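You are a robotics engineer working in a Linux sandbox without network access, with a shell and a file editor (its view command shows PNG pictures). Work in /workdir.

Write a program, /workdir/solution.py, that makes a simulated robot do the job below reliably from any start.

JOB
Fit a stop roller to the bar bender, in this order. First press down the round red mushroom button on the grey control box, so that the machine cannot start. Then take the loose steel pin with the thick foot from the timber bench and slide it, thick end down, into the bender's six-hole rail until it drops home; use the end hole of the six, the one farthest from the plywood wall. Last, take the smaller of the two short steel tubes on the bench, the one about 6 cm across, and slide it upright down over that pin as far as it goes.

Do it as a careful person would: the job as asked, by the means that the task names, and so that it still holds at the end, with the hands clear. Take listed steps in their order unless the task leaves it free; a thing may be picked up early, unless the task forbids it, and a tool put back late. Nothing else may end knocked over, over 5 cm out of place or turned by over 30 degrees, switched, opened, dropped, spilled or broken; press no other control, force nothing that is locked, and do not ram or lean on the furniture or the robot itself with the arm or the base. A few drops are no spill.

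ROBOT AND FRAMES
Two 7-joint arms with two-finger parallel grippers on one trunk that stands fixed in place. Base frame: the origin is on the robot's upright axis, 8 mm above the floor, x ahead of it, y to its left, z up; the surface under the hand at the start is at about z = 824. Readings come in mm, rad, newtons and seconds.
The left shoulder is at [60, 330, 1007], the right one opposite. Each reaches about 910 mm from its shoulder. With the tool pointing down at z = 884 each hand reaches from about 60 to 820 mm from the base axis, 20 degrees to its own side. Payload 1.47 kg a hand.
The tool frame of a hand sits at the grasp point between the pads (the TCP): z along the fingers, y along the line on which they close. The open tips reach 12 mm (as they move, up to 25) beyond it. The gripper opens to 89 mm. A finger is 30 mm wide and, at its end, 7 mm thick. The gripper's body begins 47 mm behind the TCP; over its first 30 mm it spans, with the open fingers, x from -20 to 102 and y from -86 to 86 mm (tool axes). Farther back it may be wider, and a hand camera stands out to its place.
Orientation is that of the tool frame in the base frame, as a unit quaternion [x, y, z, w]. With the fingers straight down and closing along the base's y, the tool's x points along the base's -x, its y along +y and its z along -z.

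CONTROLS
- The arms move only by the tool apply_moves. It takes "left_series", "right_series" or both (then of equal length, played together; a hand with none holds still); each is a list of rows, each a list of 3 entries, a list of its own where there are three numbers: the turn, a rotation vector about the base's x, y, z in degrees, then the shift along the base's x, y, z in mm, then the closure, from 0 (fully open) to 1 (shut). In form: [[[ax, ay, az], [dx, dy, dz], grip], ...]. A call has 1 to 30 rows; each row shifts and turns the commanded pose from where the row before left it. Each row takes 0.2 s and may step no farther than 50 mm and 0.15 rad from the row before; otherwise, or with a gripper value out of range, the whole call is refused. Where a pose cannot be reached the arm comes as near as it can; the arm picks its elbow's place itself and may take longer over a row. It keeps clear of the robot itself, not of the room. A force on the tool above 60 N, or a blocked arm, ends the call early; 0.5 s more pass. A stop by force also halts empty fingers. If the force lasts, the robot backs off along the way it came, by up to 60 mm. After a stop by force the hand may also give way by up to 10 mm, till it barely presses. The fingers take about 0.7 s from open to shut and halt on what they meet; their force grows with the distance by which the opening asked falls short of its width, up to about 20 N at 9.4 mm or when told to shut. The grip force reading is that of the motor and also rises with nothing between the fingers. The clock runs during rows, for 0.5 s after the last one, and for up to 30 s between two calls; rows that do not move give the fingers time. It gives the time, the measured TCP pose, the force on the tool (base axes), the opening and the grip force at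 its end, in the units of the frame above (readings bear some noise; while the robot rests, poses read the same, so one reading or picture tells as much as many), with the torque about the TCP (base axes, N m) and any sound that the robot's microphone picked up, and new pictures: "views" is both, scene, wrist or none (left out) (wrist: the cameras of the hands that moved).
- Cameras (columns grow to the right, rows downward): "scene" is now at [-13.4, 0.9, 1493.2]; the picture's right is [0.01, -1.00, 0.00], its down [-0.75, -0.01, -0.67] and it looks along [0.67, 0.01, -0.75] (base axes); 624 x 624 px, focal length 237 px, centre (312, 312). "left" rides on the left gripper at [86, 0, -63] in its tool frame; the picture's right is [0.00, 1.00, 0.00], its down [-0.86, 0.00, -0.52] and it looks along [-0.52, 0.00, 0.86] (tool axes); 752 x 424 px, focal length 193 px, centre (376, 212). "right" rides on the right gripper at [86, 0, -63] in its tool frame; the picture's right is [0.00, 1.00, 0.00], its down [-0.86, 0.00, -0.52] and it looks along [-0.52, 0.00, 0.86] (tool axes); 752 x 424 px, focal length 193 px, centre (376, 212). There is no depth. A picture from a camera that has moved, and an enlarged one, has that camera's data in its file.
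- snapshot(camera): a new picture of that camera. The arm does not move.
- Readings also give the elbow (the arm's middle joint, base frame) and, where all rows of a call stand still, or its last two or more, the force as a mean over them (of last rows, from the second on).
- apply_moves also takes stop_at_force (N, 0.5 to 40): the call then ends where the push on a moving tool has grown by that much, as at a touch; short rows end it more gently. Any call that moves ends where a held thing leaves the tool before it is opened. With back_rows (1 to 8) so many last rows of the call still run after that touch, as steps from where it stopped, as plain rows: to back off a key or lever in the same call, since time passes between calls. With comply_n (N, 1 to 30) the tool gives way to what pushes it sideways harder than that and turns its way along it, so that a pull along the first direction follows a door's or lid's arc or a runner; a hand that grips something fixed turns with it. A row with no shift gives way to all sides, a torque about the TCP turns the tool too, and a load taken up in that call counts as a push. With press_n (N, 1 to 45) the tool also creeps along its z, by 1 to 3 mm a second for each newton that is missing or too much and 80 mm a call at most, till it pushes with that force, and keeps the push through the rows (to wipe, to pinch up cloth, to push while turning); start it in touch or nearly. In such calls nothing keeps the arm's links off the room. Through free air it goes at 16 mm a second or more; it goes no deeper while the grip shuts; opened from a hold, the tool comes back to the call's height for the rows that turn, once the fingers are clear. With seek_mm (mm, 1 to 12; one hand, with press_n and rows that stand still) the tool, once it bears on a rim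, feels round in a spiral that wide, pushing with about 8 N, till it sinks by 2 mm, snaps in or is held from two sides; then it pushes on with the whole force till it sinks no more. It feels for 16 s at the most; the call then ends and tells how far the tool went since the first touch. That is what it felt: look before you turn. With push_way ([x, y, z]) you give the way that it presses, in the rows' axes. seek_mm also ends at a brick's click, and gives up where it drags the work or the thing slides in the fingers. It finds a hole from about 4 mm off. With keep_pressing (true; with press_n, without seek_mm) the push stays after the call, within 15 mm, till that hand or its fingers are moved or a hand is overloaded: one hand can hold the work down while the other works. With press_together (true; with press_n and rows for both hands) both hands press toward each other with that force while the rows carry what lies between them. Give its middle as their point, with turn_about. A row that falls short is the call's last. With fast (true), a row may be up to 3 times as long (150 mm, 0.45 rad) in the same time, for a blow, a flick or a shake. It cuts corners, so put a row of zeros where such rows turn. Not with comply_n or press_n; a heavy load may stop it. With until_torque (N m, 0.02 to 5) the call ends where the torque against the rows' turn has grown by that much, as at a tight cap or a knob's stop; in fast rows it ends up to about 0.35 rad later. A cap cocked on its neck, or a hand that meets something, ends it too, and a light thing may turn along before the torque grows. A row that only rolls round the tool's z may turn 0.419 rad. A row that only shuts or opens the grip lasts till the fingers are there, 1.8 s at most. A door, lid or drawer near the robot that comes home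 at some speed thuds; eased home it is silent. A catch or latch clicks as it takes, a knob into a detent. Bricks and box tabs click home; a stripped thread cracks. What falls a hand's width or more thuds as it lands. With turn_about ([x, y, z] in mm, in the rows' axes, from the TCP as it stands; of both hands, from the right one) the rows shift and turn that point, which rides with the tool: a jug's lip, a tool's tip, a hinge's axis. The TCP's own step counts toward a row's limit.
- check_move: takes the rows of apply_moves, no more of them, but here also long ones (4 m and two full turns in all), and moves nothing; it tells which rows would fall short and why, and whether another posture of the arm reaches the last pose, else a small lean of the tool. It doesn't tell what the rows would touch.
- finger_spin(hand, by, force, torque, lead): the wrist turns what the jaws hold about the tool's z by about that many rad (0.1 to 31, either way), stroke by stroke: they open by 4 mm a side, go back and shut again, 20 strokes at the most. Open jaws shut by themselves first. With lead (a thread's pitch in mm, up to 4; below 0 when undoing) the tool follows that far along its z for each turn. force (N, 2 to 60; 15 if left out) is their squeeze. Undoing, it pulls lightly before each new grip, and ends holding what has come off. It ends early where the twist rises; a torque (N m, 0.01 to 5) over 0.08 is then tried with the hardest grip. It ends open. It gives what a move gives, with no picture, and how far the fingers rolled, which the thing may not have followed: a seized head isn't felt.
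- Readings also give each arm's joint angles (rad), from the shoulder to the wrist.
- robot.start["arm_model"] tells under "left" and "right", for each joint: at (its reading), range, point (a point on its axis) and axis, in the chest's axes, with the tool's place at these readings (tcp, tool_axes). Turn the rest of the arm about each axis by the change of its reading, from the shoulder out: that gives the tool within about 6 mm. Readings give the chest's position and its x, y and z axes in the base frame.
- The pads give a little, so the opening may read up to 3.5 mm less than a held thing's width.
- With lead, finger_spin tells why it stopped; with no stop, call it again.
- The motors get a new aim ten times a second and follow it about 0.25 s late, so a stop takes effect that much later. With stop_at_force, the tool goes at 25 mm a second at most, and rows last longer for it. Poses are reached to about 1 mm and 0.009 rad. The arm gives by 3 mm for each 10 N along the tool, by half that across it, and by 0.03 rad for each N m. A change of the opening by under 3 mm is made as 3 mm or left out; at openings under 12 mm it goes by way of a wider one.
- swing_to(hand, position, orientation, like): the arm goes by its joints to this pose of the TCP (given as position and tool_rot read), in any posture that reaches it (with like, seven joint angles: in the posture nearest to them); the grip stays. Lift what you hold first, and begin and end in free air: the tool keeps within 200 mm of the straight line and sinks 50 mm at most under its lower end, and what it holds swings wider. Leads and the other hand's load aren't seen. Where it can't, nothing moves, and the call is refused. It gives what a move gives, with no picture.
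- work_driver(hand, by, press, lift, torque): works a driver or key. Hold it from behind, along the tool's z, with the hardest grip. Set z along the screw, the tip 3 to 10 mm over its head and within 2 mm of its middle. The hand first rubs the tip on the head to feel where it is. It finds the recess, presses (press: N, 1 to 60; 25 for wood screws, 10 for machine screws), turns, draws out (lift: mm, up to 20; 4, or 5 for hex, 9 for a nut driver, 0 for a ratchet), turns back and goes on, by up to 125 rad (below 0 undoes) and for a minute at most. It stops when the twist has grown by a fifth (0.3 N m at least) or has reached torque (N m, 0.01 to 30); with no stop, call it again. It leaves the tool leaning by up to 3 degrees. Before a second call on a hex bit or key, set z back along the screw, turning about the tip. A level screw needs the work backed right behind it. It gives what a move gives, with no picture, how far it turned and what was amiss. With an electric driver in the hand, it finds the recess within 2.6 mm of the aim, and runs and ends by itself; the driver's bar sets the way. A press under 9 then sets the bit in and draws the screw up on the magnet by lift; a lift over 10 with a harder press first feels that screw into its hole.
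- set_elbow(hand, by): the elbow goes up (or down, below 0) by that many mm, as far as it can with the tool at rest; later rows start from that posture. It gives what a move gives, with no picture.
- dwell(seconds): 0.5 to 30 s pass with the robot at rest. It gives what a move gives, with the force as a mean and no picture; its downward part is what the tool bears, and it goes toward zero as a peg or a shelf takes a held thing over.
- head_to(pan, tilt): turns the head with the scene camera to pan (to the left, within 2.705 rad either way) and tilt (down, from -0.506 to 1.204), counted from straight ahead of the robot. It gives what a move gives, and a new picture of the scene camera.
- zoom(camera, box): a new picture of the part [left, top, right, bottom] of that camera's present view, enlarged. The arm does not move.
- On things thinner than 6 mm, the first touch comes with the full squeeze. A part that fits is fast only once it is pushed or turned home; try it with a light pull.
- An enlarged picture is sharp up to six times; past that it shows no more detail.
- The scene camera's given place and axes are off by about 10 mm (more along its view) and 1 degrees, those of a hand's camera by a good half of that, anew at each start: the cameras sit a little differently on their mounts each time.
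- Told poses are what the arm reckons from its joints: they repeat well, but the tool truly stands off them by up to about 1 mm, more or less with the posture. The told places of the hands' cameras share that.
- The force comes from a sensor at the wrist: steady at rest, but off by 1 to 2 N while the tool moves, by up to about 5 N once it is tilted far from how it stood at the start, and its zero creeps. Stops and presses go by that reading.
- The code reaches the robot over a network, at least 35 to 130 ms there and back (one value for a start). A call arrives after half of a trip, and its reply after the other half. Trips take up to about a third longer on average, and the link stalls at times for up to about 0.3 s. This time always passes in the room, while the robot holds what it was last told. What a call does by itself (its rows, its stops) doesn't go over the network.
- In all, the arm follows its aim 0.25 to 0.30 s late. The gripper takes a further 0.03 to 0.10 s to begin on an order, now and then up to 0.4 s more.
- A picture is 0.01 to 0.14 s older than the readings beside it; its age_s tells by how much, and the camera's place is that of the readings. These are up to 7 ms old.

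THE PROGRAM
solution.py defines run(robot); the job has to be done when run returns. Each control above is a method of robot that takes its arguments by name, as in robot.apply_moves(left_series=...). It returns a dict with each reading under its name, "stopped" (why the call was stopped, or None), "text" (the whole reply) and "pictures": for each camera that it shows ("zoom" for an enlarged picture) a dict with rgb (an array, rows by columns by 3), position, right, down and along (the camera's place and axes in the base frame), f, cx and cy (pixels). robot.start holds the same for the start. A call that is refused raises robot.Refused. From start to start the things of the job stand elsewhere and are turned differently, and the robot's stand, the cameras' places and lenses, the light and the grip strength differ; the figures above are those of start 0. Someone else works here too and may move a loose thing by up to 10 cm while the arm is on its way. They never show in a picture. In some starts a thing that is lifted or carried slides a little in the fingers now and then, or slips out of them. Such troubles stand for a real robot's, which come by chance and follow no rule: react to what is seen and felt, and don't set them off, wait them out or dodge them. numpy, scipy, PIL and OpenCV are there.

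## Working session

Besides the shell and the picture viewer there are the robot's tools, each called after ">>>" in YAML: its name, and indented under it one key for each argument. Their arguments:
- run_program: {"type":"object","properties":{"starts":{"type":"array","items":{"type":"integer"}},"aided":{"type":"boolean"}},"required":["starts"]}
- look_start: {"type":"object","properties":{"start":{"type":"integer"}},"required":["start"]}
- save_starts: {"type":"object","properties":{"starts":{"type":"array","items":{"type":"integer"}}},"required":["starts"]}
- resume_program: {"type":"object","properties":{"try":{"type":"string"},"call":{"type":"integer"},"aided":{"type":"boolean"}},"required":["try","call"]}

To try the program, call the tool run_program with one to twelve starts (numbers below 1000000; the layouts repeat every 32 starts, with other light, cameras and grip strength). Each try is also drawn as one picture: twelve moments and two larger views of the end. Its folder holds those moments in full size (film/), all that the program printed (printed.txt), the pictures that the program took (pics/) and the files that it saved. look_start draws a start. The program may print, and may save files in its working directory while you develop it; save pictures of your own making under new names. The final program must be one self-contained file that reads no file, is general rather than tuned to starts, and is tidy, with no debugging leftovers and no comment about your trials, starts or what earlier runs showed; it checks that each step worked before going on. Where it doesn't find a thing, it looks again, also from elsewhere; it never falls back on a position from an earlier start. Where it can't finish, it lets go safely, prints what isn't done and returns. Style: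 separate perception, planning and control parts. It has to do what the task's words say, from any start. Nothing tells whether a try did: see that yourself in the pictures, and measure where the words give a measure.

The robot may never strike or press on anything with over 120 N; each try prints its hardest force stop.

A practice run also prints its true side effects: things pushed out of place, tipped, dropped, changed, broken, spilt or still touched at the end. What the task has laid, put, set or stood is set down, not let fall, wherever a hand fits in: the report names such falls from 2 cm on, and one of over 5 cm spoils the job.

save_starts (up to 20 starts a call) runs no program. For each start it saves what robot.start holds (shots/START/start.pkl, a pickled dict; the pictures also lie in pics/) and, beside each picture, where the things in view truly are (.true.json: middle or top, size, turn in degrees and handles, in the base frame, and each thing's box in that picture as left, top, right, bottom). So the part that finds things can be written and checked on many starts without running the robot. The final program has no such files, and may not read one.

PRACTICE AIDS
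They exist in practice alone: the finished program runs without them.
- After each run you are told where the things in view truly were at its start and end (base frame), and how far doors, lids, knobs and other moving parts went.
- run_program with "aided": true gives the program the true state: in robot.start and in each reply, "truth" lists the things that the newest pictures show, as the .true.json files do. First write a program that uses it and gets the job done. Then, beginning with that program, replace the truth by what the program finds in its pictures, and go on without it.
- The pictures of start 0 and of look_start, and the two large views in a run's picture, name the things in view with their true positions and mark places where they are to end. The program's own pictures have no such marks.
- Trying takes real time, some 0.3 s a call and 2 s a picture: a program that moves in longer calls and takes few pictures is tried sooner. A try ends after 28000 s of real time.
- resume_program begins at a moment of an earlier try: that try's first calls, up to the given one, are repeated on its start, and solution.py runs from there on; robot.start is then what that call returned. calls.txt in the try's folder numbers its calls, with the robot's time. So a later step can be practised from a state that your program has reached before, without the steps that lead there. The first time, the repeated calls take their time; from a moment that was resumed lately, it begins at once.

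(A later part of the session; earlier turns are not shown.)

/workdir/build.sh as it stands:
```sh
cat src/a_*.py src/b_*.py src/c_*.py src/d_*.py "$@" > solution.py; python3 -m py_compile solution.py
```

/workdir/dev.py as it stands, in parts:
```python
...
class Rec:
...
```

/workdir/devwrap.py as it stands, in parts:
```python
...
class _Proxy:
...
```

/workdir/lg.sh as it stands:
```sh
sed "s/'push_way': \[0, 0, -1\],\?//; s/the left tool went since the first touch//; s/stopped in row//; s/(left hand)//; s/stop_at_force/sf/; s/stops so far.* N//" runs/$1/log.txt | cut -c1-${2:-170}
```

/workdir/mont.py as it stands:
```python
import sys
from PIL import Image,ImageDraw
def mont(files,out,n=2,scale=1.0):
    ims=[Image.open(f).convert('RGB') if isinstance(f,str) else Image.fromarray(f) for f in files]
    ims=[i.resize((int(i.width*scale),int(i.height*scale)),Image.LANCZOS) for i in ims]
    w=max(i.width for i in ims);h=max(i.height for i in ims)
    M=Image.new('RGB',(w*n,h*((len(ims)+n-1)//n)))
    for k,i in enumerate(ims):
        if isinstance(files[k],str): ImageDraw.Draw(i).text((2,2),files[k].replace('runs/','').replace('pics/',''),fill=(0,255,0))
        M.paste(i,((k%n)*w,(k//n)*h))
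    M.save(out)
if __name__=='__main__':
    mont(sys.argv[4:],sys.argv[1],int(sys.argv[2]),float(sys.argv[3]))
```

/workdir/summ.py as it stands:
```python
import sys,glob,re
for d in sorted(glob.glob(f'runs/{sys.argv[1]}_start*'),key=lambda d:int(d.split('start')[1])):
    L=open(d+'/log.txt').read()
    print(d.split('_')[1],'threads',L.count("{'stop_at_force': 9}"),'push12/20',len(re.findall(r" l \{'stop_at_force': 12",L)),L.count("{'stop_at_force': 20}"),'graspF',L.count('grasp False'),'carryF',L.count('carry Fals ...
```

>>> run_program:
  starts: [2,3,13,15,46,40,33,34,35,36,37,38]
  aided: true

```text
start 2: the program ran to its end; ended at 193 s after 95 calls; force stops 0; side effects: none; picture: runs/019_start2/film.png
truly, at the start (base frame, mm): emergency stop middle [712.0, -277.0, 937.0], slid to 0.0 (shut 0.0, open 8.0); spare stop pin middle [376.0, 98.0, 887.0], turned 140.0 degrees; first pin rail hole top [511.0, 368.0, 795.0], turned 2.0 degrees; small roller bush middle [488.0, -189.0, 854.0], turned 20.0 degrees; return key middle [647.0, -279.0, 919.0], slid to -0.0 (shut 0.0, open 5.0)
truly, at the end (base frame, mm): emergency stop middle [712.0, -277.0, 929.0], slid to 8.0 (shut 0.0, open 8.0); spare stop pin middle [512.0, 368.0, 855.0], turned 145.0 degrees; first pin rail hole top [511.0, 368.0, 795.0], turned 2.0 degrees; small roller bush middle [512.0, 368.0, 880.0], turned 20.0 degrees
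truly, parts that move: emergency stop slides from 0 (shut) to 8 (open) mm: 0 at the start, 0 to 8 on the way, 8 at the end; return key slides from 0 (shut) to 5 (open) mm: -0 at the start, -0 to -0 on the way, -0 at the end; mains isolator turns from 0 (shut) to 90 (open) degrees: 0 at the start, 0 to 0 on the way, 0 at the end; bend angle dial turns from 0 (shut) to 100 (open) degrees: 50 at the start, 50 to 50 on the way, 50 at the end; large open stirrup leg turns from 0 (shut) to 50 (open) degrees: 0 at the start, 0 to 0 on the way, 0 at the end; large open stirrup leg turns from 0 (shut) to 50 (open) degrees: -0 at the start, -0 to -0 on the way, -0 at the end; rusty large open stirrup leg turns from 0 (shut) to 50 (open) degrees: 0 at the start, 0 to 0 on the way, 0 at the end; large open stirrup leg turns from 0 (shut) to 50 (open) degrees: -0 at the start, -0 to -0 on the way, -0 at the end
The pin stands 48 mm deep in the end hole.
The tube sits 62 mm down over the pin.

start 3: the program ran to its end; ended at 168 s after 83 calls; force stops 0; side effects: none; picture: runs/019_start3/film.png
truly, at the start (base frame, mm): emergency stop middle [737.0, -328.0, 951.0], slid to 0.0 (shut 0.0, open 8.0); spare stop pin middle [388.0, 105.0, 900.0], turned 3.0 degrees; first pin rail hole top [534.0, 315.0, 808.0], turned 2.0 degrees; small roller bush middle [556.0, -136.0, 870.0], turned -16.0 degrees; large open stirrup leg middle [394.0, 487.0, 900.0], turned to 0.0 degrees (shut 0.0, open 50.0)
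truly, at the end (base frame, mm): emergency stop middle [737.0, -328.0, 943.0], slid to 8.0 (shut 0.0, open 8.0); spare stop pin middle [535.0, 316.0, 868.0], turned 3.0 degrees; first pin rail hole top [534.0, 315.0, 808.0], turned 2.0 degrees; small roller bush middle [534.0, 315.0, 896.0], turned -46.0 degrees; large open stirrup leg middle [394.0, 487.0, 900.0], turned to 0.0 degrees (shut 0.0, open 50.0); large open stirrup leg middle [394.0, 488.0, 888.0], turned to 0.0 degrees (shut 0.0, open 50.0); rusty large open stirrup leg middle [394.0, 486.0, 876.0], turned to 0.0 degrees (shut 0.0, open 50.0); large open stirrup leg middle [394.0, 489.0, 864.0], turned to -0.0 degrees (shut 0.0, open 50.0)
truly, parts that move: emergency stop slides from 0 (shut) to 8 (open) mm: 0 at the start, 0 to 8 on the way, 8 at the end; large open stirrup leg turns from 0 (shut) to 50 (open) degrees: 0 at the start, 0 to 0 on the way, 0 at the end; mains isolator turns from 0 (shut) to 90 (open) degrees: 0 at the start, 0 to 0 on the way, 0 at the end; bend angle dial turns from 0 (shut) to 100 (open) degrees: 50 at the start, 50 to 50 on the way, 50 at the end; return key slides from 0 (shut) to 5 (open) mm: -0 at the start, -0 to -0 on the way, -0 at the end; large open stirrup leg turns from 0 (shut) to 50 (open) degrees: 0 at the start, 0 to 0 on the way, 0 at the end; large open stirrup leg turns from 0 (shut) to 50 (open) degrees: 0 at the start, 0 to 0 on the way, 0 at the end; rusty large open stirrup leg turns from 0 (shut) to 50 (open) degrees: 0 at the start, 0 to 0 on the way, 0 at the end
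The pin stands 50 mm deep in the end hole.
The tube sits 62 mm down over the pin.

start 13: the program ran to its end; ended at 184 s after 89 calls; force stops 0; side effects: none; picture: runs/019_start13/film.png
truly, at the start (base frame, mm): emergency stop middle [764.0, -254.0, 941.0], slid to 0.0 (shut 0.0, open 8.0); spare stop pin middle [551.0, -59.0, 891.0], turned 69.0 degrees; first pin rail hole top [522.0, 376.0, 799.0], turned 6.0 degrees; small roller bush middle [426.0, -100.0, 861.0], turned 138.0 degrees
truly, at the end (base frame, mm): emergency stop middle [764.0, -254.0, 933.0], slid to 8.0 (shut 0.0, open 8.0); spare stop pin middle [522.0, 375.0, 859.0], turned 71.0 degrees; first pin rail hole top [522.0, 376.0, 799.0], turned 6.0 degrees; small roller bush middle [523.0, 376.0, 887.0], turned 138.0 degrees
truly, parts that move: emergency stop slides from 0 (shut) to 8 (open) mm: 0 at the start, 0 to 8 on the way, 8 at the end; mains isolator turns from 0 (shut) to 90 (open) degrees: 0 at the start, 0 to 0 on the way, 0 at the end; return key slides from 0 (shut) to 5 (open) mm: -0 at the start, -0 to -0 on the way, -0 at the end; bend angle dial turns from 0 (shut) to 100 (open) degrees: 50 at the start, 50 to 50 on the way, 50 at the end; large open stirrup leg turns from 0 (shut) to 50 (open) degrees: -0 at the start, -0 to -0 on the way, 0 at the end; large open stirrup leg turns from 0 (shut) to 50 (open) degrees: 0 at the start, 0 to 0 on the way, 0 at the end; rusty large open stirrup leg turns from 0 (shut) to 50 (open) degrees: 0 at the start, 0 to 0 on the way, 0 at the end; large open stirrup leg turns from 0 (shut) to 50 (open) degrees: -0 at the start, -0 to -0 on the way, -0 at the end
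The pin stands 49 mm deep in the end hole.
The tube sits 62 mm down over the pin.

start 15: the program ran to its end; ended at 123 s after 57 calls; force stops 0; side effects: none; picture: runs/019_start15/film.png
truly, at the start (base frame, mm): emergency stop middle [683.0, -280.0, 949.0], slid to 0.0 (shut 0.0, open 8.0); spare stop pin middle [559.0, -64.0, 899.0], turned -120.0 degrees; first pin rail hole top [516.0, 374.0, 807.0], turned -1.0 degrees; small roller bush middle [362.0, -67.0, 866.0], turned -167.0 degrees
truly, at the end (base frame, mm): emergency stop middle [683.0, -280.0, 941.0], slid to 8.0 (shut 0.0, open 8.0); spare stop pin middle [523.0, 152.0, 863.0], turned -155.0 degrees; first pin rail hole top [516.0, 374.0, 807.0], turned -1.0 degrees; small roller bush middle [362.0, -67.0, 866.0], turned -167.0 degrees; thin straight rod middle [589.0, -670.0, 842.0], turned -1.0 degrees; mains isolator middle [686.0, -100.0, 936.0], turned to 0.0 degrees (shut 0.0, open 90.0); thin feed roller middle [714.0, 226.0, 836.0], turned to -0.1 degrees (shut 0.0, open 360.0)
truly, parts that move: emergency stop slides from 0 (shut) to 8 (open) mm: 0 at the start, 0 to 8 on the way, 8 at the end; mains isolator turns from 0 (shut) to 90 (open) degrees: 0 at the start, 0 to 0 on the way, 0 at the end; bend angle dial turns from 0 (shut) to 100 (open) degrees: 50 at the start, 50 to 50 on the way, 50 at the end; return key slides from 0 (shut) to 5 (open) mm: -0 at the start, -0 to -0 on the way, -0 at the end; large open stirrup leg turns from 0 (shut) to 50 (open) degrees: 0 at the start, 0 to 0 on the way, 0 at the end; large open stirrup leg turns from 0 (shut) to 50 (open) degrees: 0 at the start, 0 to 0 on the way, 0 at the end; rusty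 large open stirrup leg turns from 0 (shut) to 50 (open) degrees: 0 at the start, 0 to 0 on the way, 0 at the end; large open stirrup leg turns from 0 (shut) to 50 (open) degrees: -0 at the start, -0 to -0 on the way, -0 at the end
The pin slid in the fingers; taking it afresh.
Not done: fit the pin, fit the tube (the pin was not found).

start 46: the program ran to its end; ended at 276 s after 145 calls; force stops 0; side effects: none; picture: runs/019_start46/film.png
truly, at the start (base frame, mm): emergency stop middle [691.0, -315.0, 935.0], slid to 0.0 (shut 0.0, open 8.0); spare stop pin middle [508.0, 145.0, 885.0], turned -177.0 degrees; first pin rail hole top [533.0, 341.0, 793.0], turned -1.0 degrees; small roller bush middle [423.0, -207.0, 854.0], turned 29.0 degrees
truly, at the end (base frame, mm): emergency stop middle [691.0, -315.0, 927.0], slid to 8.0 (shut 0.0, open 8.0); spare stop pin middle [534.0, 342.0, 853.0], turned -174.0 degrees; first pin rail hole top [533.0, 341.0, 793.0], turned -1.0 degrees; small roller bush middle [421.0, -207.0, 854.0], turned 29.0 degrees; large open stirrup leg middle [405.0, 522.0, 884.0], turned to 0.0 degrees (shut 0.0, open 50.0)
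truly, parts that move: emergency stop slides from 0 (shut) to 8 (open) mm: 0 at the start, 0 to 8 on the way, 8 at the end; mains isolator turns from 0 (shut) to 90 (open) degrees: 0 at the start, 0 to 0 on the way, 0 at the end; bend angle dial turns from 0 (shut) to 100 (open) degrees: 50 at the start, 50 to 50 on the way, 50 at the end; return key slides from 0 (shut) to 5 (open) mm: -0 at the start, -0 to -0 on the way, -0 at the end; large open stirrup leg turns from 0 (shut) to 50 (open) degrees: 0 at the start, 0 to 0 on the way, 0 at the end; large open stirrup leg turns from 0 (shut) to 50 (open) degrees: 0 at the start, 0 to 0 on the way, 0 at the end; rusty large open stirrup leg turns from 0 (shut) to 50 (open) degrees: 0 at the start, 0 to 0 on the way, 0 at the end; large open stirrup leg turns from 0 (shut) to 50 (open) degrees: -0 at the start, -0 to -0 on the way, -0 at the end
The pin stands 49 mm deep in the end hole.
Not done: fit the tube (the tube would not slide down under a firm push).

start 40: the program ran to its end; ended at 169 s after 77 calls; force stops 0; side effects: none; picture: runs/019_start40/film.png
truly, at the start (base frame, mm): emergency stop middle [721.0, -200.0, 939.0], slid to 0.0 (shut 0.0, open 8.0); spare stop pin middle [505.0, 86.0, 889.0], turned -33.0 degrees; first pin rail hole top [476.0, 429.0, 797.0], turned 6.0 degrees; small roller bush middle [434.0, -12.0, 856.0], turned -73.0 degrees
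truly, at the end (base frame, mm): emergency stop middle [721.0, -200.0, 931.0], slid to 8.0 (shut 0.0, open 8.0); spare stop pin middle [477.0, 429.0, 857.0], turned -31.0 degrees; first pin rail hole top [476.0, 429.0, 797.0], turned 6.0 degrees; small roller bush middle [434.0, -12.0, 856.0], turned -73.0 degrees; mains isolator middle [702.0, -21.0, 926.0], turned to 0.0 degrees (shut 0.0, open 90.0)
truly, parts that move: emergency stop slides from 0 (shut) to 8 (open) mm: 0 at the start, 0 to 8 on the way, 8 at the end; return key slides from 0 (shut) to 5 (open) mm: -0 at the start, -0 to -0 on the way, -0 at the end; mains isolator turns from 0 (shut) to 90 (open) degrees: 0 at the start, 0 to 0 on the way, 0 at the end; bend angle dial turns from 0 (shut) to 100 (open) degrees: 50 at the start, 50 to 50 on the way, 50 at the end; thin feed roller turns from 0 (shut) to 360 (open) degrees: 0 at the start, 0 to 0 on the way, 0 at the end; large open stirrup leg turns from 0 (shut) to 50 (open) degrees: 0 at the start, 0 to 0 on the way, 0 at the end; run pedal turns from 0 (shut) to 12 (open) degrees: -0 at the start, -0 to -0 on the way, -0 at the end; large open stirrup leg turns from 0 (shut) to 50 (open) degrees: 0 at the start, 0 to 0 on the way, 0 at the end
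Not done: fit the pin, fit the tube (the pin does not sit at the bottom of the end hole).

start 33: the program ran to its end; ended at 170 s after 86 calls; force stops 0; side effects: none; picture: runs/019_start33/film.png
truly, at the start (base frame, mm): emergency stop middle [634.0, -410.0, 946.0], slid to 0.0 (shut 0.0, open 8.0); spare stop pin middle [578.0, -18.0, 896.0], turned 144.0 degrees; first pin rail hole top [529.0, 257.0, 804.0], turned -6.0 degrees; small roller bush middle [536.0, -178.0, 866.0], turned -31.0 degrees
truly, at the end (base frame, mm): emergency stop middle [634.0, -410.0, 938.0], slid to 8.0 (shut 0.0, open 8.0); spare stop pin middle [530.0, 256.0, 864.0], turned 143.0 degrees; first pin rail hole top [529.0, 257.0, 804.0], turned -6.0 degrees; small roller bush middle [530.0, 255.0, 892.0], turned -45.0 degrees; large open stirrup leg middle [415.0, 447.0, 892.0], turned to 0.0 degrees (shut 0.0, open 50.0); tape measure middle [558.0, -553.0, 868.0], turned 14.0 degrees; large open stirrup leg middle [415.0, 449.0, 880.0], turned to -0.0 degrees (shut 0.0, open 50.0); return key middle [569.0, -403.0, 928.0], slid to -0.0 (shut 0.0, open 5.0); rusty large open stirrup leg middle [416.0, 446.0, 868.0], turned to 0.0 degrees (shut 0.0, open 50.0); large open stirrup leg middle [416.0, 449.0, 856.0], turned to -0.0 degrees (shut 0.0, open 50.0); thin straight rod middle [502.0, -790.0, 839.0], turned -6.0 degrees; rusty thin straight rod middle [537.0, -799.0, 839.0], turned -6.0 degrees
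truly, parts that move: emergency stop slides from 0 (shut) to 8 (open) mm: 0 at the start, 0 to 8 on the way, 8 at the end; return key slides from 0 (shut) to 5 (open) mm: -0 at the start, -0 to -0 on the way, -0 at the end; mains isolator turns from 0 (shut) to 90 (open) degrees: 0 at the start, 0 to 0 on the way, 0 at the end; bend angle dial turns from 0 (shut) to 100 (open) degrees: 50 at the start, 50 to 50 on the way, 50 at the end; thin feed roller turns from 0 (shut) to 360 (open) degrees: 0 at the start, 0 to 0 on the way, 0 at the end; large open stirrup leg turns from 0 (shut) to 50 (open) degrees: 0 at the start, 0 to 0 on the way, 0 at the end; large open stirrup leg turns from 0 (shut) to 50 (open) degrees: -0 at the start, -0 to -0 on the way, -0 at the end; rusty large open stirrup leg turns from 0 (shut) to 50 (open) degrees: 0 at the start, 0 to 0 on the way, 0 at the end
The pin stands 49 mm deep in the end hole.
The tube sits 61 mm down over the pin.

start 34: the program ran to its end; ended at 169 s after 81 calls; force stops 0; side effects: none; picture: runs/019_start34/film.png
truly, at the start (base frame, mm): emergency stop middle [711.0, -277.0, 937.0], slid to 0.0 (shut 0.0, open 8.0); spare stop pin middle [376.0, 98.0, 887.0], turned 140.0 degrees; first pin rail hole top [511.0, 368.0, 795.0], turned 2.0 degrees; small roller bush middle [488.0, -190.0, 854.0], turned 20.0 degrees
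truly, at the end (base frame, mm): emergency stop middle [711.0, -277.0, 929.0], slid to 8.0 (shut 0.0, open 8.0); spare stop pin middle [513.0, 367.0, 855.0], turned 142.0 degrees; first pin rail hole top [511.0, 368.0, 795.0], turned 2.0 degrees; small roller bush middle [513.0, 367.0, 880.0], turned 20.0 degrees
truly, parts that move: emergency stop slides from 0 (shut) to 8 (open) mm: 0 at the start, 0 to 8 on the way, 8 at the end; mains isolator turns from 0 (shut) to 90 (open) degrees: 0 at the start, 0 to 0 on the way, 0 at the end; bend angle dial turns from 0 (shut) to 100 (open) degrees: 50 at the start, 50 to 50 on the way, 50 at the end; return key slides from 0 (shut) to 5 (open) mm: -0 at the start, -0 to -0 on the way, -0 at the end; large open stirrup leg turns from 0 (shut) to 50 (open) degrees: -0 at the start, -0 to -0 on the way, -0 at the end; large open stirrup leg turns from 0 (shut) to 50 (open) degrees: 0 at the start, 0 to 0 on the way, 0 at the end; rusty large open stirrup leg turns from 0 (shut) to 50 (open) degrees: 0 at the start, 0 to 0 on the way, 0 at the end; large open stirrup leg turns from 0 (shut) to 50 (open) degrees: -0 at the start, -0 to -0 on the way, -0 at the end
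The pin stands 49 mm deep in the end hole.
The tube sits 62 mm down over the pin.

start 35: the program ran to its end; ended at 179 s after 94 calls; force stops 0; side effects: none; picture: runs/019_start35/film.png
truly, at the start (base frame, mm): emergency stop middle [737.0, -328.0, 951.0], slid to 0.0 (shut 0.0, open 8.0); spare stop pin middle [388.0, 105.0, 900.0], turned 3.0 degrees; first pin rail hole top [534.0, 315.0, 808.0], turned 2.0 degrees; small roller bush middle [556.0, -136.0, 870.0], turned -16.0 degrees
truly, at the end (base frame, mm): emergency stop middle [737.0, -328.0, 943.0], slid to 8.0 (shut 0.0, open 8.0); spare stop pin middle [534.0, 315.0, 868.0], turned 2.0 degrees; first pin rail hole top [534.0, 315.0, 808.0], turned 2.0 degrees; small roller bush middle [534.0, 316.0, 896.0], turned -17.0 degrees; large open stirrup leg middle [394.0, 487.0, 900.0], turned to 0.0 degrees (shut 0.0, open 50.0); large open stirrup leg middle [394.0, 488.0, 888.0], turned to 0.0 degrees (shut 0.0, open 50.0); rusty large open stirrup leg middle [394.0, 486.0, 876.0], turned to 0.0 degrees (shut 0.0, open 50.0); large open stirrup leg middle [394.0, 489.0, 864.0], turned to -0.0 degrees (shut 0.0, open 50.0)
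truly, parts that move: emergency stop slides from 0 (shut) to 8 (open) mm: 0 at the start, 0 to 8 on the way, 8 at the end; mains isolator turns from 0 (shut) to 90 (open) degrees: 0 at the start, 0 to 0 on the way, 0 at the end; bend angle dial turns from 0 (shut) to 100 (open) degrees: 50 at the start, 50 to 50 on the way, 50 at the end; return key slides from 0 (shut) to 5 (open) mm: -0 at the start, -0 to -0 on the way, -0 at the end; large open stirrup leg turns from 0 (shut) to 50 (open) degrees: 0 at the start, 0 to 0 on the way, 0 at the end; large open stirrup leg turns from 0 (shut) to 50 (open) degrees: 0 at the start, 0 to 0 on the way, 0 at the end; rusty large open stirrup leg turns from 0 (shut) to 50 (open) degrees: 0 at the start, 0 to 0 on the way, 0 at the end; large open stirrup leg turns from 0 (shut) to 50 (open) degrees: -0 at the start, -0 to -0 on the way, -0 at the end
The pin stands 49 mm deep in the end hole.
The tube sits 62 mm down over the pin.

start 36: the program ran to its end; ended at 180 s after 87 calls; force stops 0; side effects: none; picture: runs/019_start36/film.png
truly, at the start (base frame, mm): emergency stop middle [770.0, -291.0, 950.0], slid to 0.0 (shut 0.0, open 8.0); spare stop pin middle [658.0, -7.0, 900.0], turned -55.0 degrees; first pin rail hole top [529.0, 340.0, 808.0], turned 6.0 degrees; small roller bush middle [426.0, -148.0, 867.0], turned -104.0 degrees
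truly, at the end (base frame, mm): emergency stop middle [770.0, -291.0, 942.0], slid to 8.0 (shut 0.0, open 8.0); spare stop pin middle [529.0, 339.0, 868.0], turned -53.0 degrees; first pin rail hole top [529.0, 340.0, 808.0], turned 6.0 degrees; small roller bush middle [530.0, 339.0, 893.0], turned -104.0 degrees; large open stirrup leg middle [379.0, 503.0, 899.0], turned to 0.0 degrees (shut 0.0, open 50.0); large open stirrup leg middle [379.0, 504.0, 887.0], turned to 0.0 degrees (shut 0.0, open 50.0); rusty large open stirrup leg middle [380.0, 502.0, 875.0], turned to 0.0 degrees (shut 0.0, open 50.0); large open stirrup leg middle [379.0, 505.0, 863.0], turned to -0.0 degrees (shut 0.0, open 50.0)
truly, parts that move: emergency stop slides from 0 (shut) to 8 (open) mm: 0 at the start, 0 to 8 on the way, 8 at the end; mains isolator turns from 0 (shut) to 90 (open) degrees: 0 at the start, 0 to 0 on the way, 0 at the end; bend angle dial turns from 0 (shut) to 100 (open) degrees: 50 at the start, 50 to 50 on the way, 50 at the end; return key slides from 0 (shut) to 5 (open) mm: -0 at the start, -0 to -0 on the way, -0 at the end; large open stirrup leg turns from 0 (shut) to 50 (open) degrees: 0 at the start, 0 to 0 on the way, 0 at the end; large open stirrup leg turns from 0 (shut) to 50 (open) degrees: -0 at the start, -0 to -0 on the way, 0 at the end; rusty large open stirrup leg turns from 0 (shut) to 50 (open) degrees: 0 at the start, 0 to 0 on the way, 0 at the end; large open stirrup leg turns from 0 (shut) to 50 (open) degrees: -0 at the start, -0 to -0 on the way, -0 at the end
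The pin stands 50 mm deep in the end hole.
The tube sits 62 mm down over the pin.

start 37: the program ran to its end; ended at 218 s after 123 calls; force stops 0; side effects: none; picture: runs/019_start37/film.png
truly, at the start (base frame, mm): emergency stop middle [727.0, -289.0, 936.0], slid to 0.0 (shut 0.0, open 8.0); spare stop pin middle [679.0, 10.0, 886.0], turned 121.0 degrees; first pin rail hole top [512.0, 350.0, 794.0], turned 4.0 degrees; small roller bush middle [442.0, -113.0, 853.0], turned -69.0 degrees
truly, at the end (base frame, mm): emergency stop middle [727.0, -289.0, 928.0], slid to 8.0 (shut 0.0, open 8.0); spare stop pin middle [512.0, 350.0, 854.0], turned 117.0 degrees; first pin rail hole top [512.0, 350.0, 794.0], turned 4.0 degrees; small roller bush middle [512.0, 351.0, 879.0], turned -67.0 degrees; large open stirrup leg middle [368.0, 519.0, 885.0], turned to 0.0 degrees (shut 0.0, open 50.0)
truly, parts that move: emergency stop slides from 0 (shut) to 8 (open) mm: 0 at the start, 0 to 8 on the way, 8 at the end; mains isolator turns from 0 (shut) to 90 (open) degrees: 0 at the start, 0 to 0 on the way, 0 at the end; bend angle dial turns from 0 (shut) to 100 (open) degrees: 50 at the start, 50 to 50 on the way, 50 at the end; return key slides from 0 (shut) to 5 (open) mm: -0 at the start, -0 to -0 on the way, -0 at the end; large open stirrup leg turns from 0 (shut) to 50 (open) degrees: 0 at the start, 0 to 0 on the way, 0 at the end; large open stirrup leg turns from 0 (shut) to 50 (open) degrees: 0 at the start, 0 to 0 on the way, 0 at the end; rusty large open stirrup leg turns from 0 (shut) to 50 (open) degrees: 0 at the start, 0 to 0 on the way, 0 at the end; large open stirrup leg turns from 0 (shut) to 50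 (open) degrees: -0 at the start, -0 to -0 on the way, 0 at the end
The pin slid in the fingers; taking it afresh.
The pin stands 50 mm deep in the end hole.
The tube slid in the fingers; taking it afresh.
The tube sits 62 mm down over the pin.

start 38: the program ran to its end; ended at 176 s after 92 calls; force stops 0; side effects: none; picture: runs/019_start38/film.png
truly, at the start (base frame, mm): emergency stop middle [674.0, -308.0, 946.0], slid to 0.0 (shut 0.0, open 8.0); spare stop pin middle [639.0, -28.0, 896.0], turned -31.0 degrees; first pin rail hole top [464.0, 334.0, 804.0], turned 3.0 degrees; small roller bush middle [456.0, -198.0, 863.0], turned -137.0 degrees; mains isolator middle [665.0, -128.0, 933.0], turned to 0.0 degrees (shut 0.0, open 90.0)
truly, at the end (base frame, mm): emergency stop middle [674.0, -308.0, 938.0], slid to 8.0 (shut 0.0, open 8.0); spare stop pin middle [464.0, 334.0, 864.0], turned 0.0 degrees; first pin rail hole top [464.0, 334.0, 804.0], turned 3.0 degrees; small roller bush middle [465.0, 333.0, 889.0], turned -136.0 degrees; thin feed roller middle [672.0, 199.0, 833.0], turned to 0.0 degrees (shut 0.0, open 360.0); large open stirrup leg middle [321.0, 504.0, 895.0], turned to 0.0 degrees (shut 0.0, open 50.0); large open stirrup leg middle [321.0, 505.0, 883.0], turned to 0.0 degrees (shut 0.0, open 50.0); mains isolator middle [665.0, -128.0, 933.0], turned to 0.0 degrees (shut 0.0, open 90.0); rusty large open stirrup leg middle [322.0, 503.0, 871.0], turned to 0.0 degrees (shut 0.0, open 50.0)
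truly, parts that move: emergency stop slides from 0 (shut) to 8 (open) mm: 0 at the start, 0 to 8 on the way, 8 at the end; mains isolator turns from 0 (shut) to 90 (open) degrees: 0 at the start, 0 to 0 on the way, 0 at the end; bend angle dial turns from 0 (shut) to 100 (open) degrees: 50 at the start, 50 to 50 on the way, 50 at the end; return key slides from 0 (shut) to 5 (open) mm: -0 at the start, -0 to -0 on the way, -0 at the end; large open stirrup leg turns from 0 (shut) to 50 (open) degrees: 0 at the start, 0 to 0 on the way, 0 at the end; large open stirrup leg turns from 0 (shut) to 50 (open) degrees: 0 at the start, 0 to 0 on the way, 0 at the end; rusty large open stirrup leg turns from 0 (shut) to 50 (open) degrees: 0 at the start, 0 to 0 on the way, 0 at the end; large open stirrup leg turns from 0 (shut) to 50 (open) degrees: -0 at the start, -0 to -0 on the way, -0 at the end
The pin stands 50 mm deep in the end hole.
The tube sits 61 mm down over the pin.
```

```bash
cd /workdir && python3 summ.py 019; sh lg.sh 019_start15 150 | sed -n '/grasp True/,$p' | head -18; echo; sh lg.sh 019_start40 150 | sed -n '/carry True/,$p' | grep -v "^[0-9]* l  " 
```

```text
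start2 threads 3 push12/20 1 1 graspF 0 carryF 0 left 0 lost 0 | P 48  T 62  
start3 threads 2 push12/20 0 0 graspF 0 carryF 0 left 0 lost 0 | P 50  T 62  
start13 threads 2 push12/20 0 0 graspF 0 carryF 0 left 0 lost 0 | P 49  T 62  
start15 threads 0 push12/20 0 0 graspF 0 carryF 1 left 0 lost 1 | Not done: fit the pin, fit the tube (the pin was not found). 
start33 threads 2 push12/20 0 0 graspF 0 carryF 0 left 0 lost 0 | P 49  T 61  
start34 threads 2 push12/20 0 0 graspF 0 carryF 0 left 0 lost 0 | P 49  T 62  
start35 threads 2 push12/20 0 0 graspF 1 carryF 0 left 0 lost 0 | P 49  T 62  
start36 threads 2 push12/20 0 0 graspF 0 carryF 0 left 0 lost 0 | P 50  T 62  
start37 threads 2 push12/20 0 0 graspF 0 carryF 2 left 0 lost 0 | P 50  T 62  
start38 threads 2 push12/20 0 0 graspF 1 carryF 0 left 0 lost 0 | P 50  T 61  
start40 threads 3 push12/20 2 2 graspF 0 carryF 0 left 0 lost 0 | Not done: fit the pin, fit the tube (the pin does not sit at the bottom of the end hole). 
start46 threads 7 push12/20 6 6 graspF 0 carryF 0 left 0 lost 0 | P 49  Not done: fit the tube (the tube would not slide down under a firm push). 
  = grasp True
  = plan_crossing <pose [559.  -64.7 950.5] h-31 l25> <pose [544.5 158.7 950.5] h-46 l25>
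34 83.5 l  [558.6, -64.7, 949.8] F [0.3, 0.2, -14.0] w 40.0
35 zoom pin[558.0, -64.0, 915.0]t0 bush[362.0, -67.0, 866.0]t0
  = track_in_hand <pin foot[558.3 -64.5 854.3] top[558.7 -64.8 974.8] ax[  0   0 100] D47.8 s0.44>
36 86.9 l  [544.1, 157.6, 956.4] F [-0.2, -1.6, -2.6] w 43.5
37 zoom pin[556.0, 131.0, 901.0]t37 bush[362.0, -67.0, 866.0]t0
  = track_in_hand None
  = carry False
38 88.8 l {'sf': 4} [543.8, 158.6, 956.3] F [0.4, -1.9, -7.8] w 43.2  3 : touch
39 91.5 l  [542.4, 159.5, 954.2] F [0.7, -0.1, 0.1] w 60.2
40 93.6 l  [544.0, 158.5, 1028.9] F [0.4, -0.3, 0.5] w 60.2
  = let_go None
41 95.0 l  [558.2, 145.6, 1041.8] F [0.2, -0.2, 0.0] w 89.0
42 zoom pin[523.0, 152.0, 863.0]t90 bush[362.0, -67.0, 866.0]t0
43 96.9 l  [526.3, 262.8, 1041.8] F [0.4, -0.2, 0.1] w 89.0
44 zoom pin[523.0, 152.0, 863.0]t90 bush[362.0, -67.0, 866.0]t0
45 98.8 l  [440.8, 177.4, 1041.6] F [0.3, -0.2, 0.1] w 89.0

  = carry True
41 zoom pin[478.0, 429.0, 924.0]t0 bush[434.0, -12.0, 856.0]t0
  = track_in_hand <pin foot[476.9 429.  866.6] top[476.8 428.8 985.1] ax[  0   0 100] D48.2 s0.46>
42 99.1 l  [482.6, 437.5, 950.6] F [0.3, -0.4, -14.0] w 39.7
43 102.1 l {'sf': 3} [483.2, 437.7, 940.6] F [0.7, -1.2, -12.4] w 39.7  12 : touch
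44 107.8 l  [475.2, 428.4, 936.7] F [0.1, 0.0, -14.1] w 39.7
45 111.2 l {'sf': 9} [474.8, 428.4, 893.0] F [-0.4, -0.1, -12.3] w 39.7  14 : touch
46 zoom pin[475.0, 429.0, 857.0]t0 bush[434.0, -12.0, 856.0]t0
  = track_in_hand <pin foot[469.2 432.9 812.2] top[484.4 420.7 929. ] ax[ 13 -10  99] D48.2 s0.39>
47 113.1 l {'sf': 12} [474.7, 428.6, 893.0] F [-0.1, -0.6, -12.6] w 39.7  3 : touch
48 zoom pin[475.0, 429.0, 857.0]t0 bush[434.0, -12.0, 856.0]t0
  = track_in_hand <pin foot[469.2 433.1 812.1] top[484.3 420.9 928.9] ax[ 13 -10  99] D48.2 s0.42>
49 115.2 l {'sf': 20} [475.1, 428.2, 893.1] F [0.0, -0.3, -12.7] w 39.7  4 : touch
50 zoom pin[476.0, 429.0, 857.0]t0 bush[434.0, -12.0, 856.0]t0
  = track_in_hand <pin foot[469.8 432.7 812.6] top[485.  420.6 929.5] ax[ 13 -10  99] D48.2 s0.40>
51 119.1 l  [475.0, 428.2, 945.3] F [0.2, -0.1, -14.0] w 39.7
52 zoom pin[476.0, 428.0, 909.0]t1 bush[434.0, -12.0, 856.0]t0
  = track_in_hand <pin foot[475.2 428.3 851.2] top[474.8 428.6 969.6] ax[  0   0 100] D48.2 s0.51>
53 121.5 l  [483.0, 436.5, 951.2] F [0.0, -0.1, -14.0] w 39.7
54 124.4 l {'sf': 3} [483.5, 437.4, 940.2] F [0.0, 0.6, -14.0] w 39.7  11 : touch
55 130.0 l  [475.2, 428.2, 936.6] F [0.3, 0.4, -13.7] w 39.7
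56 133.3 l {'sf': 9} [474.9, 428.4, 894.0] F [-0.5, -0.2, -12.2] w 39.7  13 : touch
57 zoom pin[475.0, 429.0, 857.0]t0 bush[434.0, -12.0, 856.0]t0
  = track_in_hand <pin foot[468.9 432.7 813. ] top[485.5 420.6 929.7] ax[ 14 -10  98] D48.2 s0.38>
58 135.2 l {'sf': 12} [475.6, 427.8, 894.0] F [0.0, -0.1, -13.3] w 39.7  3 : touch
59 zoom pin[476.0, 428.0, 857.0]t0 bush[434.0, -12.0, 856.0]t0
  = track_in_hand <pin foot[469.4 432.  813.7] top[486.  419.9 930.4] ax[ 14 -10  98] D48.2 s0.40>
60 137.2 l {'sf': 20} [475.7, 428.2, 894.0] F [0.0, -0.6, -12.9] w 39.7  4 : touch
61 zoom pin[476.0, 429.0, 857.0]t1 bush[434.0, -12.0, 856.0]t0
  = track_in_hand <pin foot[469.3 432.4 813.8] top[485.9 420.5 930.4] ax[ 14 -10  98] D48.2 s0.39>
62 141.1 l  [475.4, 428.2, 944.5] F [0.1, -0.5, -14.2] w 39.7
63 zoom pin[476.0, 428.0, 907.0]t0 bush[434.0, -12.0, 856.0]t0
  = track_in_hand <pin foot[474.6 427.7 849.4] top[475.  428.9 967.8] ax[  0   1 100] D48.2 s0.49>
64 143.6 l  [485.3, 437.1, 951.4] F [0.0, -0.3, -14.0] w 39.7
65 145.0 l  [485.0, 437.5, 952.6] F [0.0, -0.4, -14.1] w 39.7
66 147.6 l {'sf': 3} [485.5, 437.2, 943.7] F [-0.4, -0.5, -12.2] w 39.7  10 : touch
67 153.2 l  [477.9, 428.3, 939.3] F [0.0, 0.0, -13.9] w 39.7
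68 156.8 l {'sf': 9} [477.8, 427.9, 895.2] F [-0.9, 0.5, -12.0] w 39.7  15 : touch
69 zoom pin[478.0, 429.0, 857.0]t1 bush[434.0, -12.0, 856.0]t0
  = track_in_hand <pin foot[434.6 463.2 802.2] top[474.2 431.6 909.2] ax[ 33 -27  90] D48.2 s0.37>
  = lower None
70 159.8 l  [478.8, 428.1, 893.6] F [0.2, -0.3, 0.0] w 60.5
71 161.9 l  [478.5, 427.9, 969.2] F [0.0, 0.1, -0.1] w 60.5
  = let_go None
72 163.5 l  [471.8, 510.6, 972.6] F [0.0, -0.1, 0.1] w 60.5
73 zoom pin[477.0, 429.0, 857.0]t0 bush[434.0, -12.0, 856.0]t0
74 165.0 l  [435.3, 463.8, 972.3] F [0.2, -0.2, 0.1] w 60.5
75 zoom pin[477.0, 429.0, 857.0]t0 bush[434.0, -12.0, 856.0]t0
  = measure <pin foot[433.1 467.2 803.2] top[433.1 467.2 921.6] ax[  0   0 100] D48.2 s0.07>
76 166.4 l  [434.8, 463.4, 1004.5] F [0.4, -0.1, -0.3] w 60.5
77 169.1 l  [400.4, 160.1, 1149.0] F [-0.1, -0.1, -0.2] w 60.5
```

```bash
cd /workdir && python3 -c "
from dev import *
from mont import mont
r=Rec('019_start15')
ims=[r.R[i][2]['pictures']['zoom']['rgb'] for i in (r.zs[2],r.zs[3],42,44)]
mont(ims,'m.png',2,1.0)
"; ls runs/019_start15/film | head -20; sh lg.sh 019_start2 150 | sed -n '/carry True/,$p' | grep -A8 -B8 "'sf': 12"
```

```text
00_0s.png
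01_14s.png
02_22s.png
03_45s.png
04_53s.png
05_67s.png
06_73s.png
07_87s.png
08_94s.png
09_106s.png
10_114s.png
11_123s.png
  = track_in_hand <pin foot[511.5 367.  860.3] top[511.9 368.1 980.1] ax[  0   1 100] D47.8 s0.45>
43 96.2 l  [518.8, 377.3, 945.8] F [0.5, -0.2, -13.9] w 39.9
44 97.6 l  [518.5, 375.7, 946.2] F [0.2, -0.1, -13.9] w 39.9
45 100.5 l {'sf': 3} [519.2, 376.7, 935.9] F [1.6, 1.4, -14.2] w 39.9  12 : touch
46 106.3 l  [511.3, 367.5, 932.5] F [0.7, 0.8, -14.0] w 39.9
47 109.7 l {'sf': 9} [511.2, 367.6, 889.4] F [0.2, -0.2, -11.1] w 39.9  14 : touch
48 zoom pin[510.0, 368.0, 855.0]t0 bush[488.0, -189.0, 854.0]t0
  = track_in_hand <pin foot[504.4 372.9 805.2] top[521.2 358.8 923. ] ax[ 14 -12  98] D47.8 s0.43>
49 111.5 l {'sf': 12} [511.0, 367.3, 889.4] F [0.3, -0.3, -9.9] w 39.9  3 : touch
50 zoom pin[510.0, 367.0, 855.0]t0 bush[488.0, -189.0, 854.0]t0
  = track_in_hand <pin foot[504.2 372.7 805. ] top[521.  358.6 922.8] ax[ 14 -12  98] D47.8 s0.40>
51 113.7 l {'sf': 20} [511.5, 366.9, 889.6] F [0.5, -0.3, -10.9] w 39.9  4 : touch
52 zoom pin[511.0, 367.0, 855.0]t0 bush[488.0, -189.0, 854.0]t0
  = track_in_hand <pin foot[504.6 372.4 805. ] top[521.4 358.3 922.8] ax[ 14 -12  98] D47.8 s0.41>
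53 117.7 l  [510.5, 366.9, 943.6] F [0.1, -0.2, -14.2] w 39.9
54 zoom pin[510.0, 367.0, 909.0]t0 bush[488.0, -189.0, 854.0]t0
  = track_in_hand <pin foot[510.2 365.9 848.5] top[510.3 367.1 968.3] ax[  0   1 100] D47.8 s0.54>
```

View /workdir/m.png

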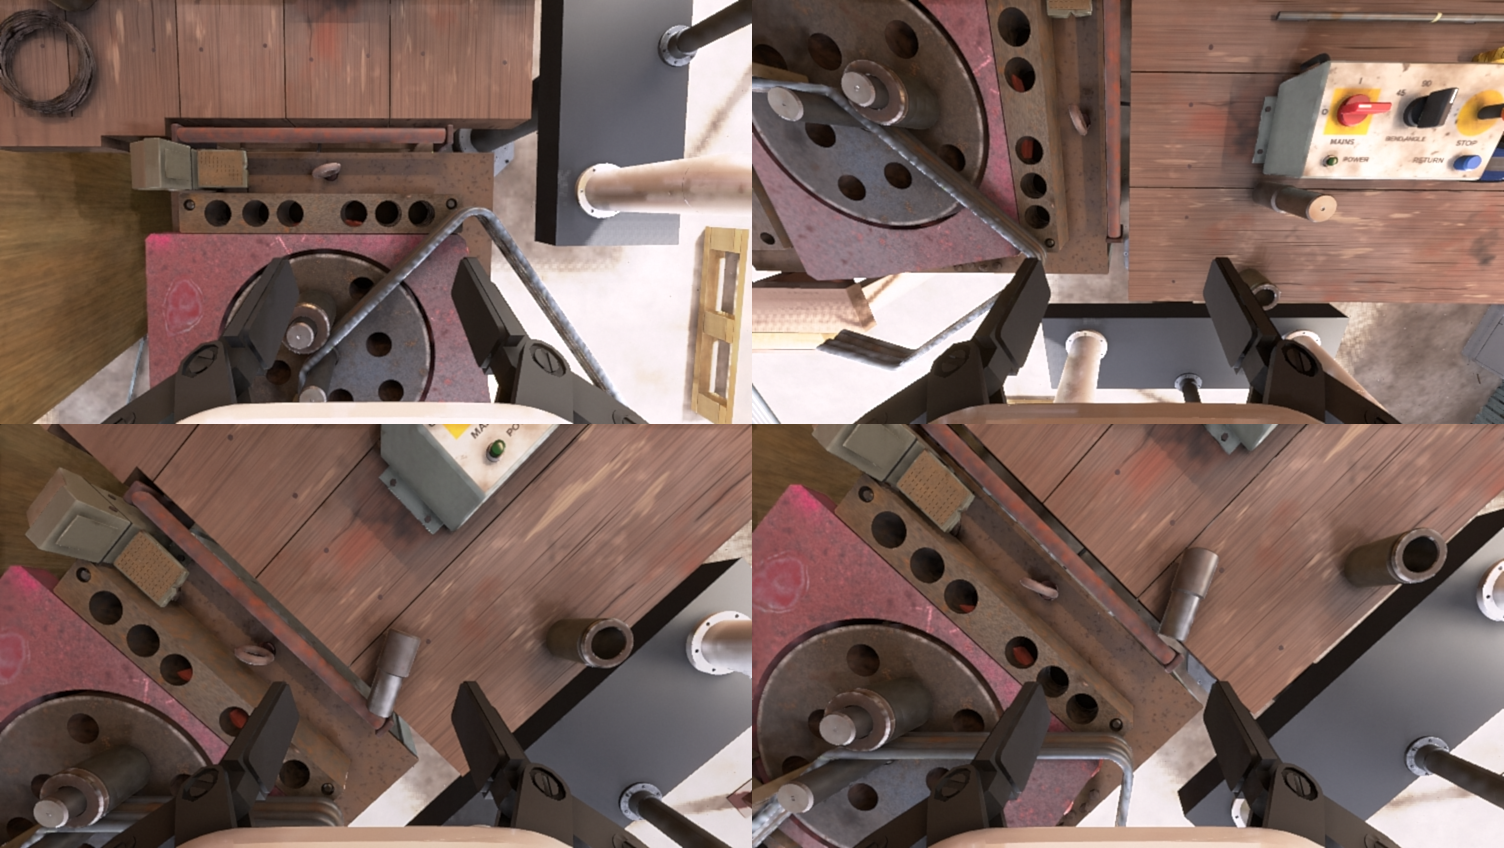

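```bash
cd /workdir && cat > exp3.py <<'E'

def run(robot):
    robot.start.setdefault('arm_model',{s:{'point':[[60,330*g,0]]} for s,g in (('left',1),('right',-1))})
    robot=_Proxy(robot)
    def go(rows,**k):
        r=robot.apply_moves(left_series=rows,**k); print(r['clock'],r['left_position'],r['left_ft_force'],r['left_grip_width'],(r['stopped'] or '')[:60])
    go([[[0,0,-2],[0,20,0],1]]*6,stop_at_force=3)
    go([[[0,0,8],[0,1,0],1]]*6,stop_at_force=3)
    go([[[0,0,-8],[0,1,0],1]]*6,stop_at_force=3)
    go([[[0,0,0],[0,0,-2],1]]*12,stop_at_force=4)
    go([[[0,0,0],[0,0,2],1]]*1+[[[0,0,0],[0,0,0],1]]*2)
    go([[[0,0,0],[-1,1,0],1]]*3+[[[0,0,0],[-1,1,0],0.3]]*15,stop_at_force=8)
E
sh build.sh devwrap.py exp3.py
```

```text
(no output)
```

>>> resume_program:
  try: "019_start15"
  call: 34

```text
start 15: the program ran to its end; ended at 97 s after 6 calls; force stops 0; side effects: none; picture: runs/020_start15/film.png
truly, at the start (base frame, mm): emergency stop middle [683.0, -280.0, 949.0], slid to 0.0 (shut 0.0, open 8.0); spare stop pin middle [559.0, -64.0, 899.0], turned -120.0 degrees; first pin rail hole top [516.0, 374.0, 807.0], turned -1.0 degrees; small roller bush middle [362.0, -67.0, 866.0], turned -167.0 degrees
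truly, at the end (base frame, mm): emergency stop middle [683.0, -280.0, 941.0], slid to 8.0 (shut 0.0, open 8.0); spare stop pin middle [555.0, 15.0, 899.0], turned -129.0 degrees; first pin rail hole top [516.0, 374.0, 807.0], turned -1.0 degrees; small roller bush middle [362.0, -67.0, 866.0], turned -167.0 degrees; mains isolator middle [686.0, -100.0, 936.0], turned to 0.0 degrees (shut 0.0, open 90.0); bend angle dial middle [685.0, -190.0, 936.0], turned to 50.0 degrees (shut 0.0, open 100.0); thin feed roller middle [714.0, 226.0, 836.0], turned to 0.0 degrees (shut 0.0, open 360.0); return key middle [618.0, -279.0, 931.0], slid to -0.0 (shut 0.0, open 5.0); thick straight bar middle [835.0, -156.0, 844.0], turned -1.0 degrees; thick straight bar middle [875.0, -148.0, 844.0], turned -1.0 degrees; rusty thick straight bar middle [915.0, -141.0, 844.0], turned -1.0 degrees; thin straight rod middle [589.0, -670.0, 842.0], turned -1.0 degrees; run pedal middle [882.0, 288.0, 843.0], turned to -0.0 degrees (shut 0.0, open 12.0); thick straight bar inner bend middle [833.0, -291.0, 844.0], turned to 0.0 degrees (shut 0.0, open 50.0)
truly, parts that move: emergency stop slides from 0 (shut) to 8 (open) mm: 0 at the start, 0 to 8 on the way, 8 at the end; mains isolator turns from 0 (shut) to 90 (open) degrees: 0 at the start, 0 to 0 on the way, 0 at the end; bend angle dial turns from 0 (shut) to 100 (open) degrees: 50 at the start, 50 to 50 on the way, 50 at the end; return key slides from 0 (shut) to 5 (open) mm: -0 at the start, -0 to -0 on the way, -0 at the end; large open stirrup leg turns from 0 (shut) to 50 (open) degrees: 0 at the start, 0 to 0 on the way, 0 at the end; large open stirrup leg turns from 0 (shut) to 50 (open) degrees: 0 at the start, 0 to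 0 on the way, 0 at the end; rusty large open stirrup leg turns from 0 (shut) to 50 (open) degrees: 0 at the start, 0 to 0 on the way, 0 at the end; large open stirrup leg turns from 0 (shut) to 50 (open) degrees: -0 at the start, -0 to -0 on the way, -0 at the end
87.6 [560.3, 11.6, 958.2] [-0.8, -2.1, 2.0] 41.6 stopped in row 5 (left hand): the force on the tool changed 
88.4 [559.9, 11.4, 958.1] [-1.4, -0.3, 0.1] 40.0 stopped in row 1 (left hand): the force on the tool changed 
89.4 [560.4, 12.2, 958.2] [-0.6, 2.0, 0.4] 40.0 stopped in row 2 (left hand): the force on the tool changed 
90.7 [560.4, 12.2, 958.2] [-0.7, 1.2, 0.1] 40.0 stopped in row 3 (left hand): the force on the tool changed 
92.0 [560.3, 12.2, 958.2] [2.7, 1.1, -3.5] 40.0 
97.1 [541.0, 30.2, 957.4] [0.2, -0.2, 0.2] 62.7
```

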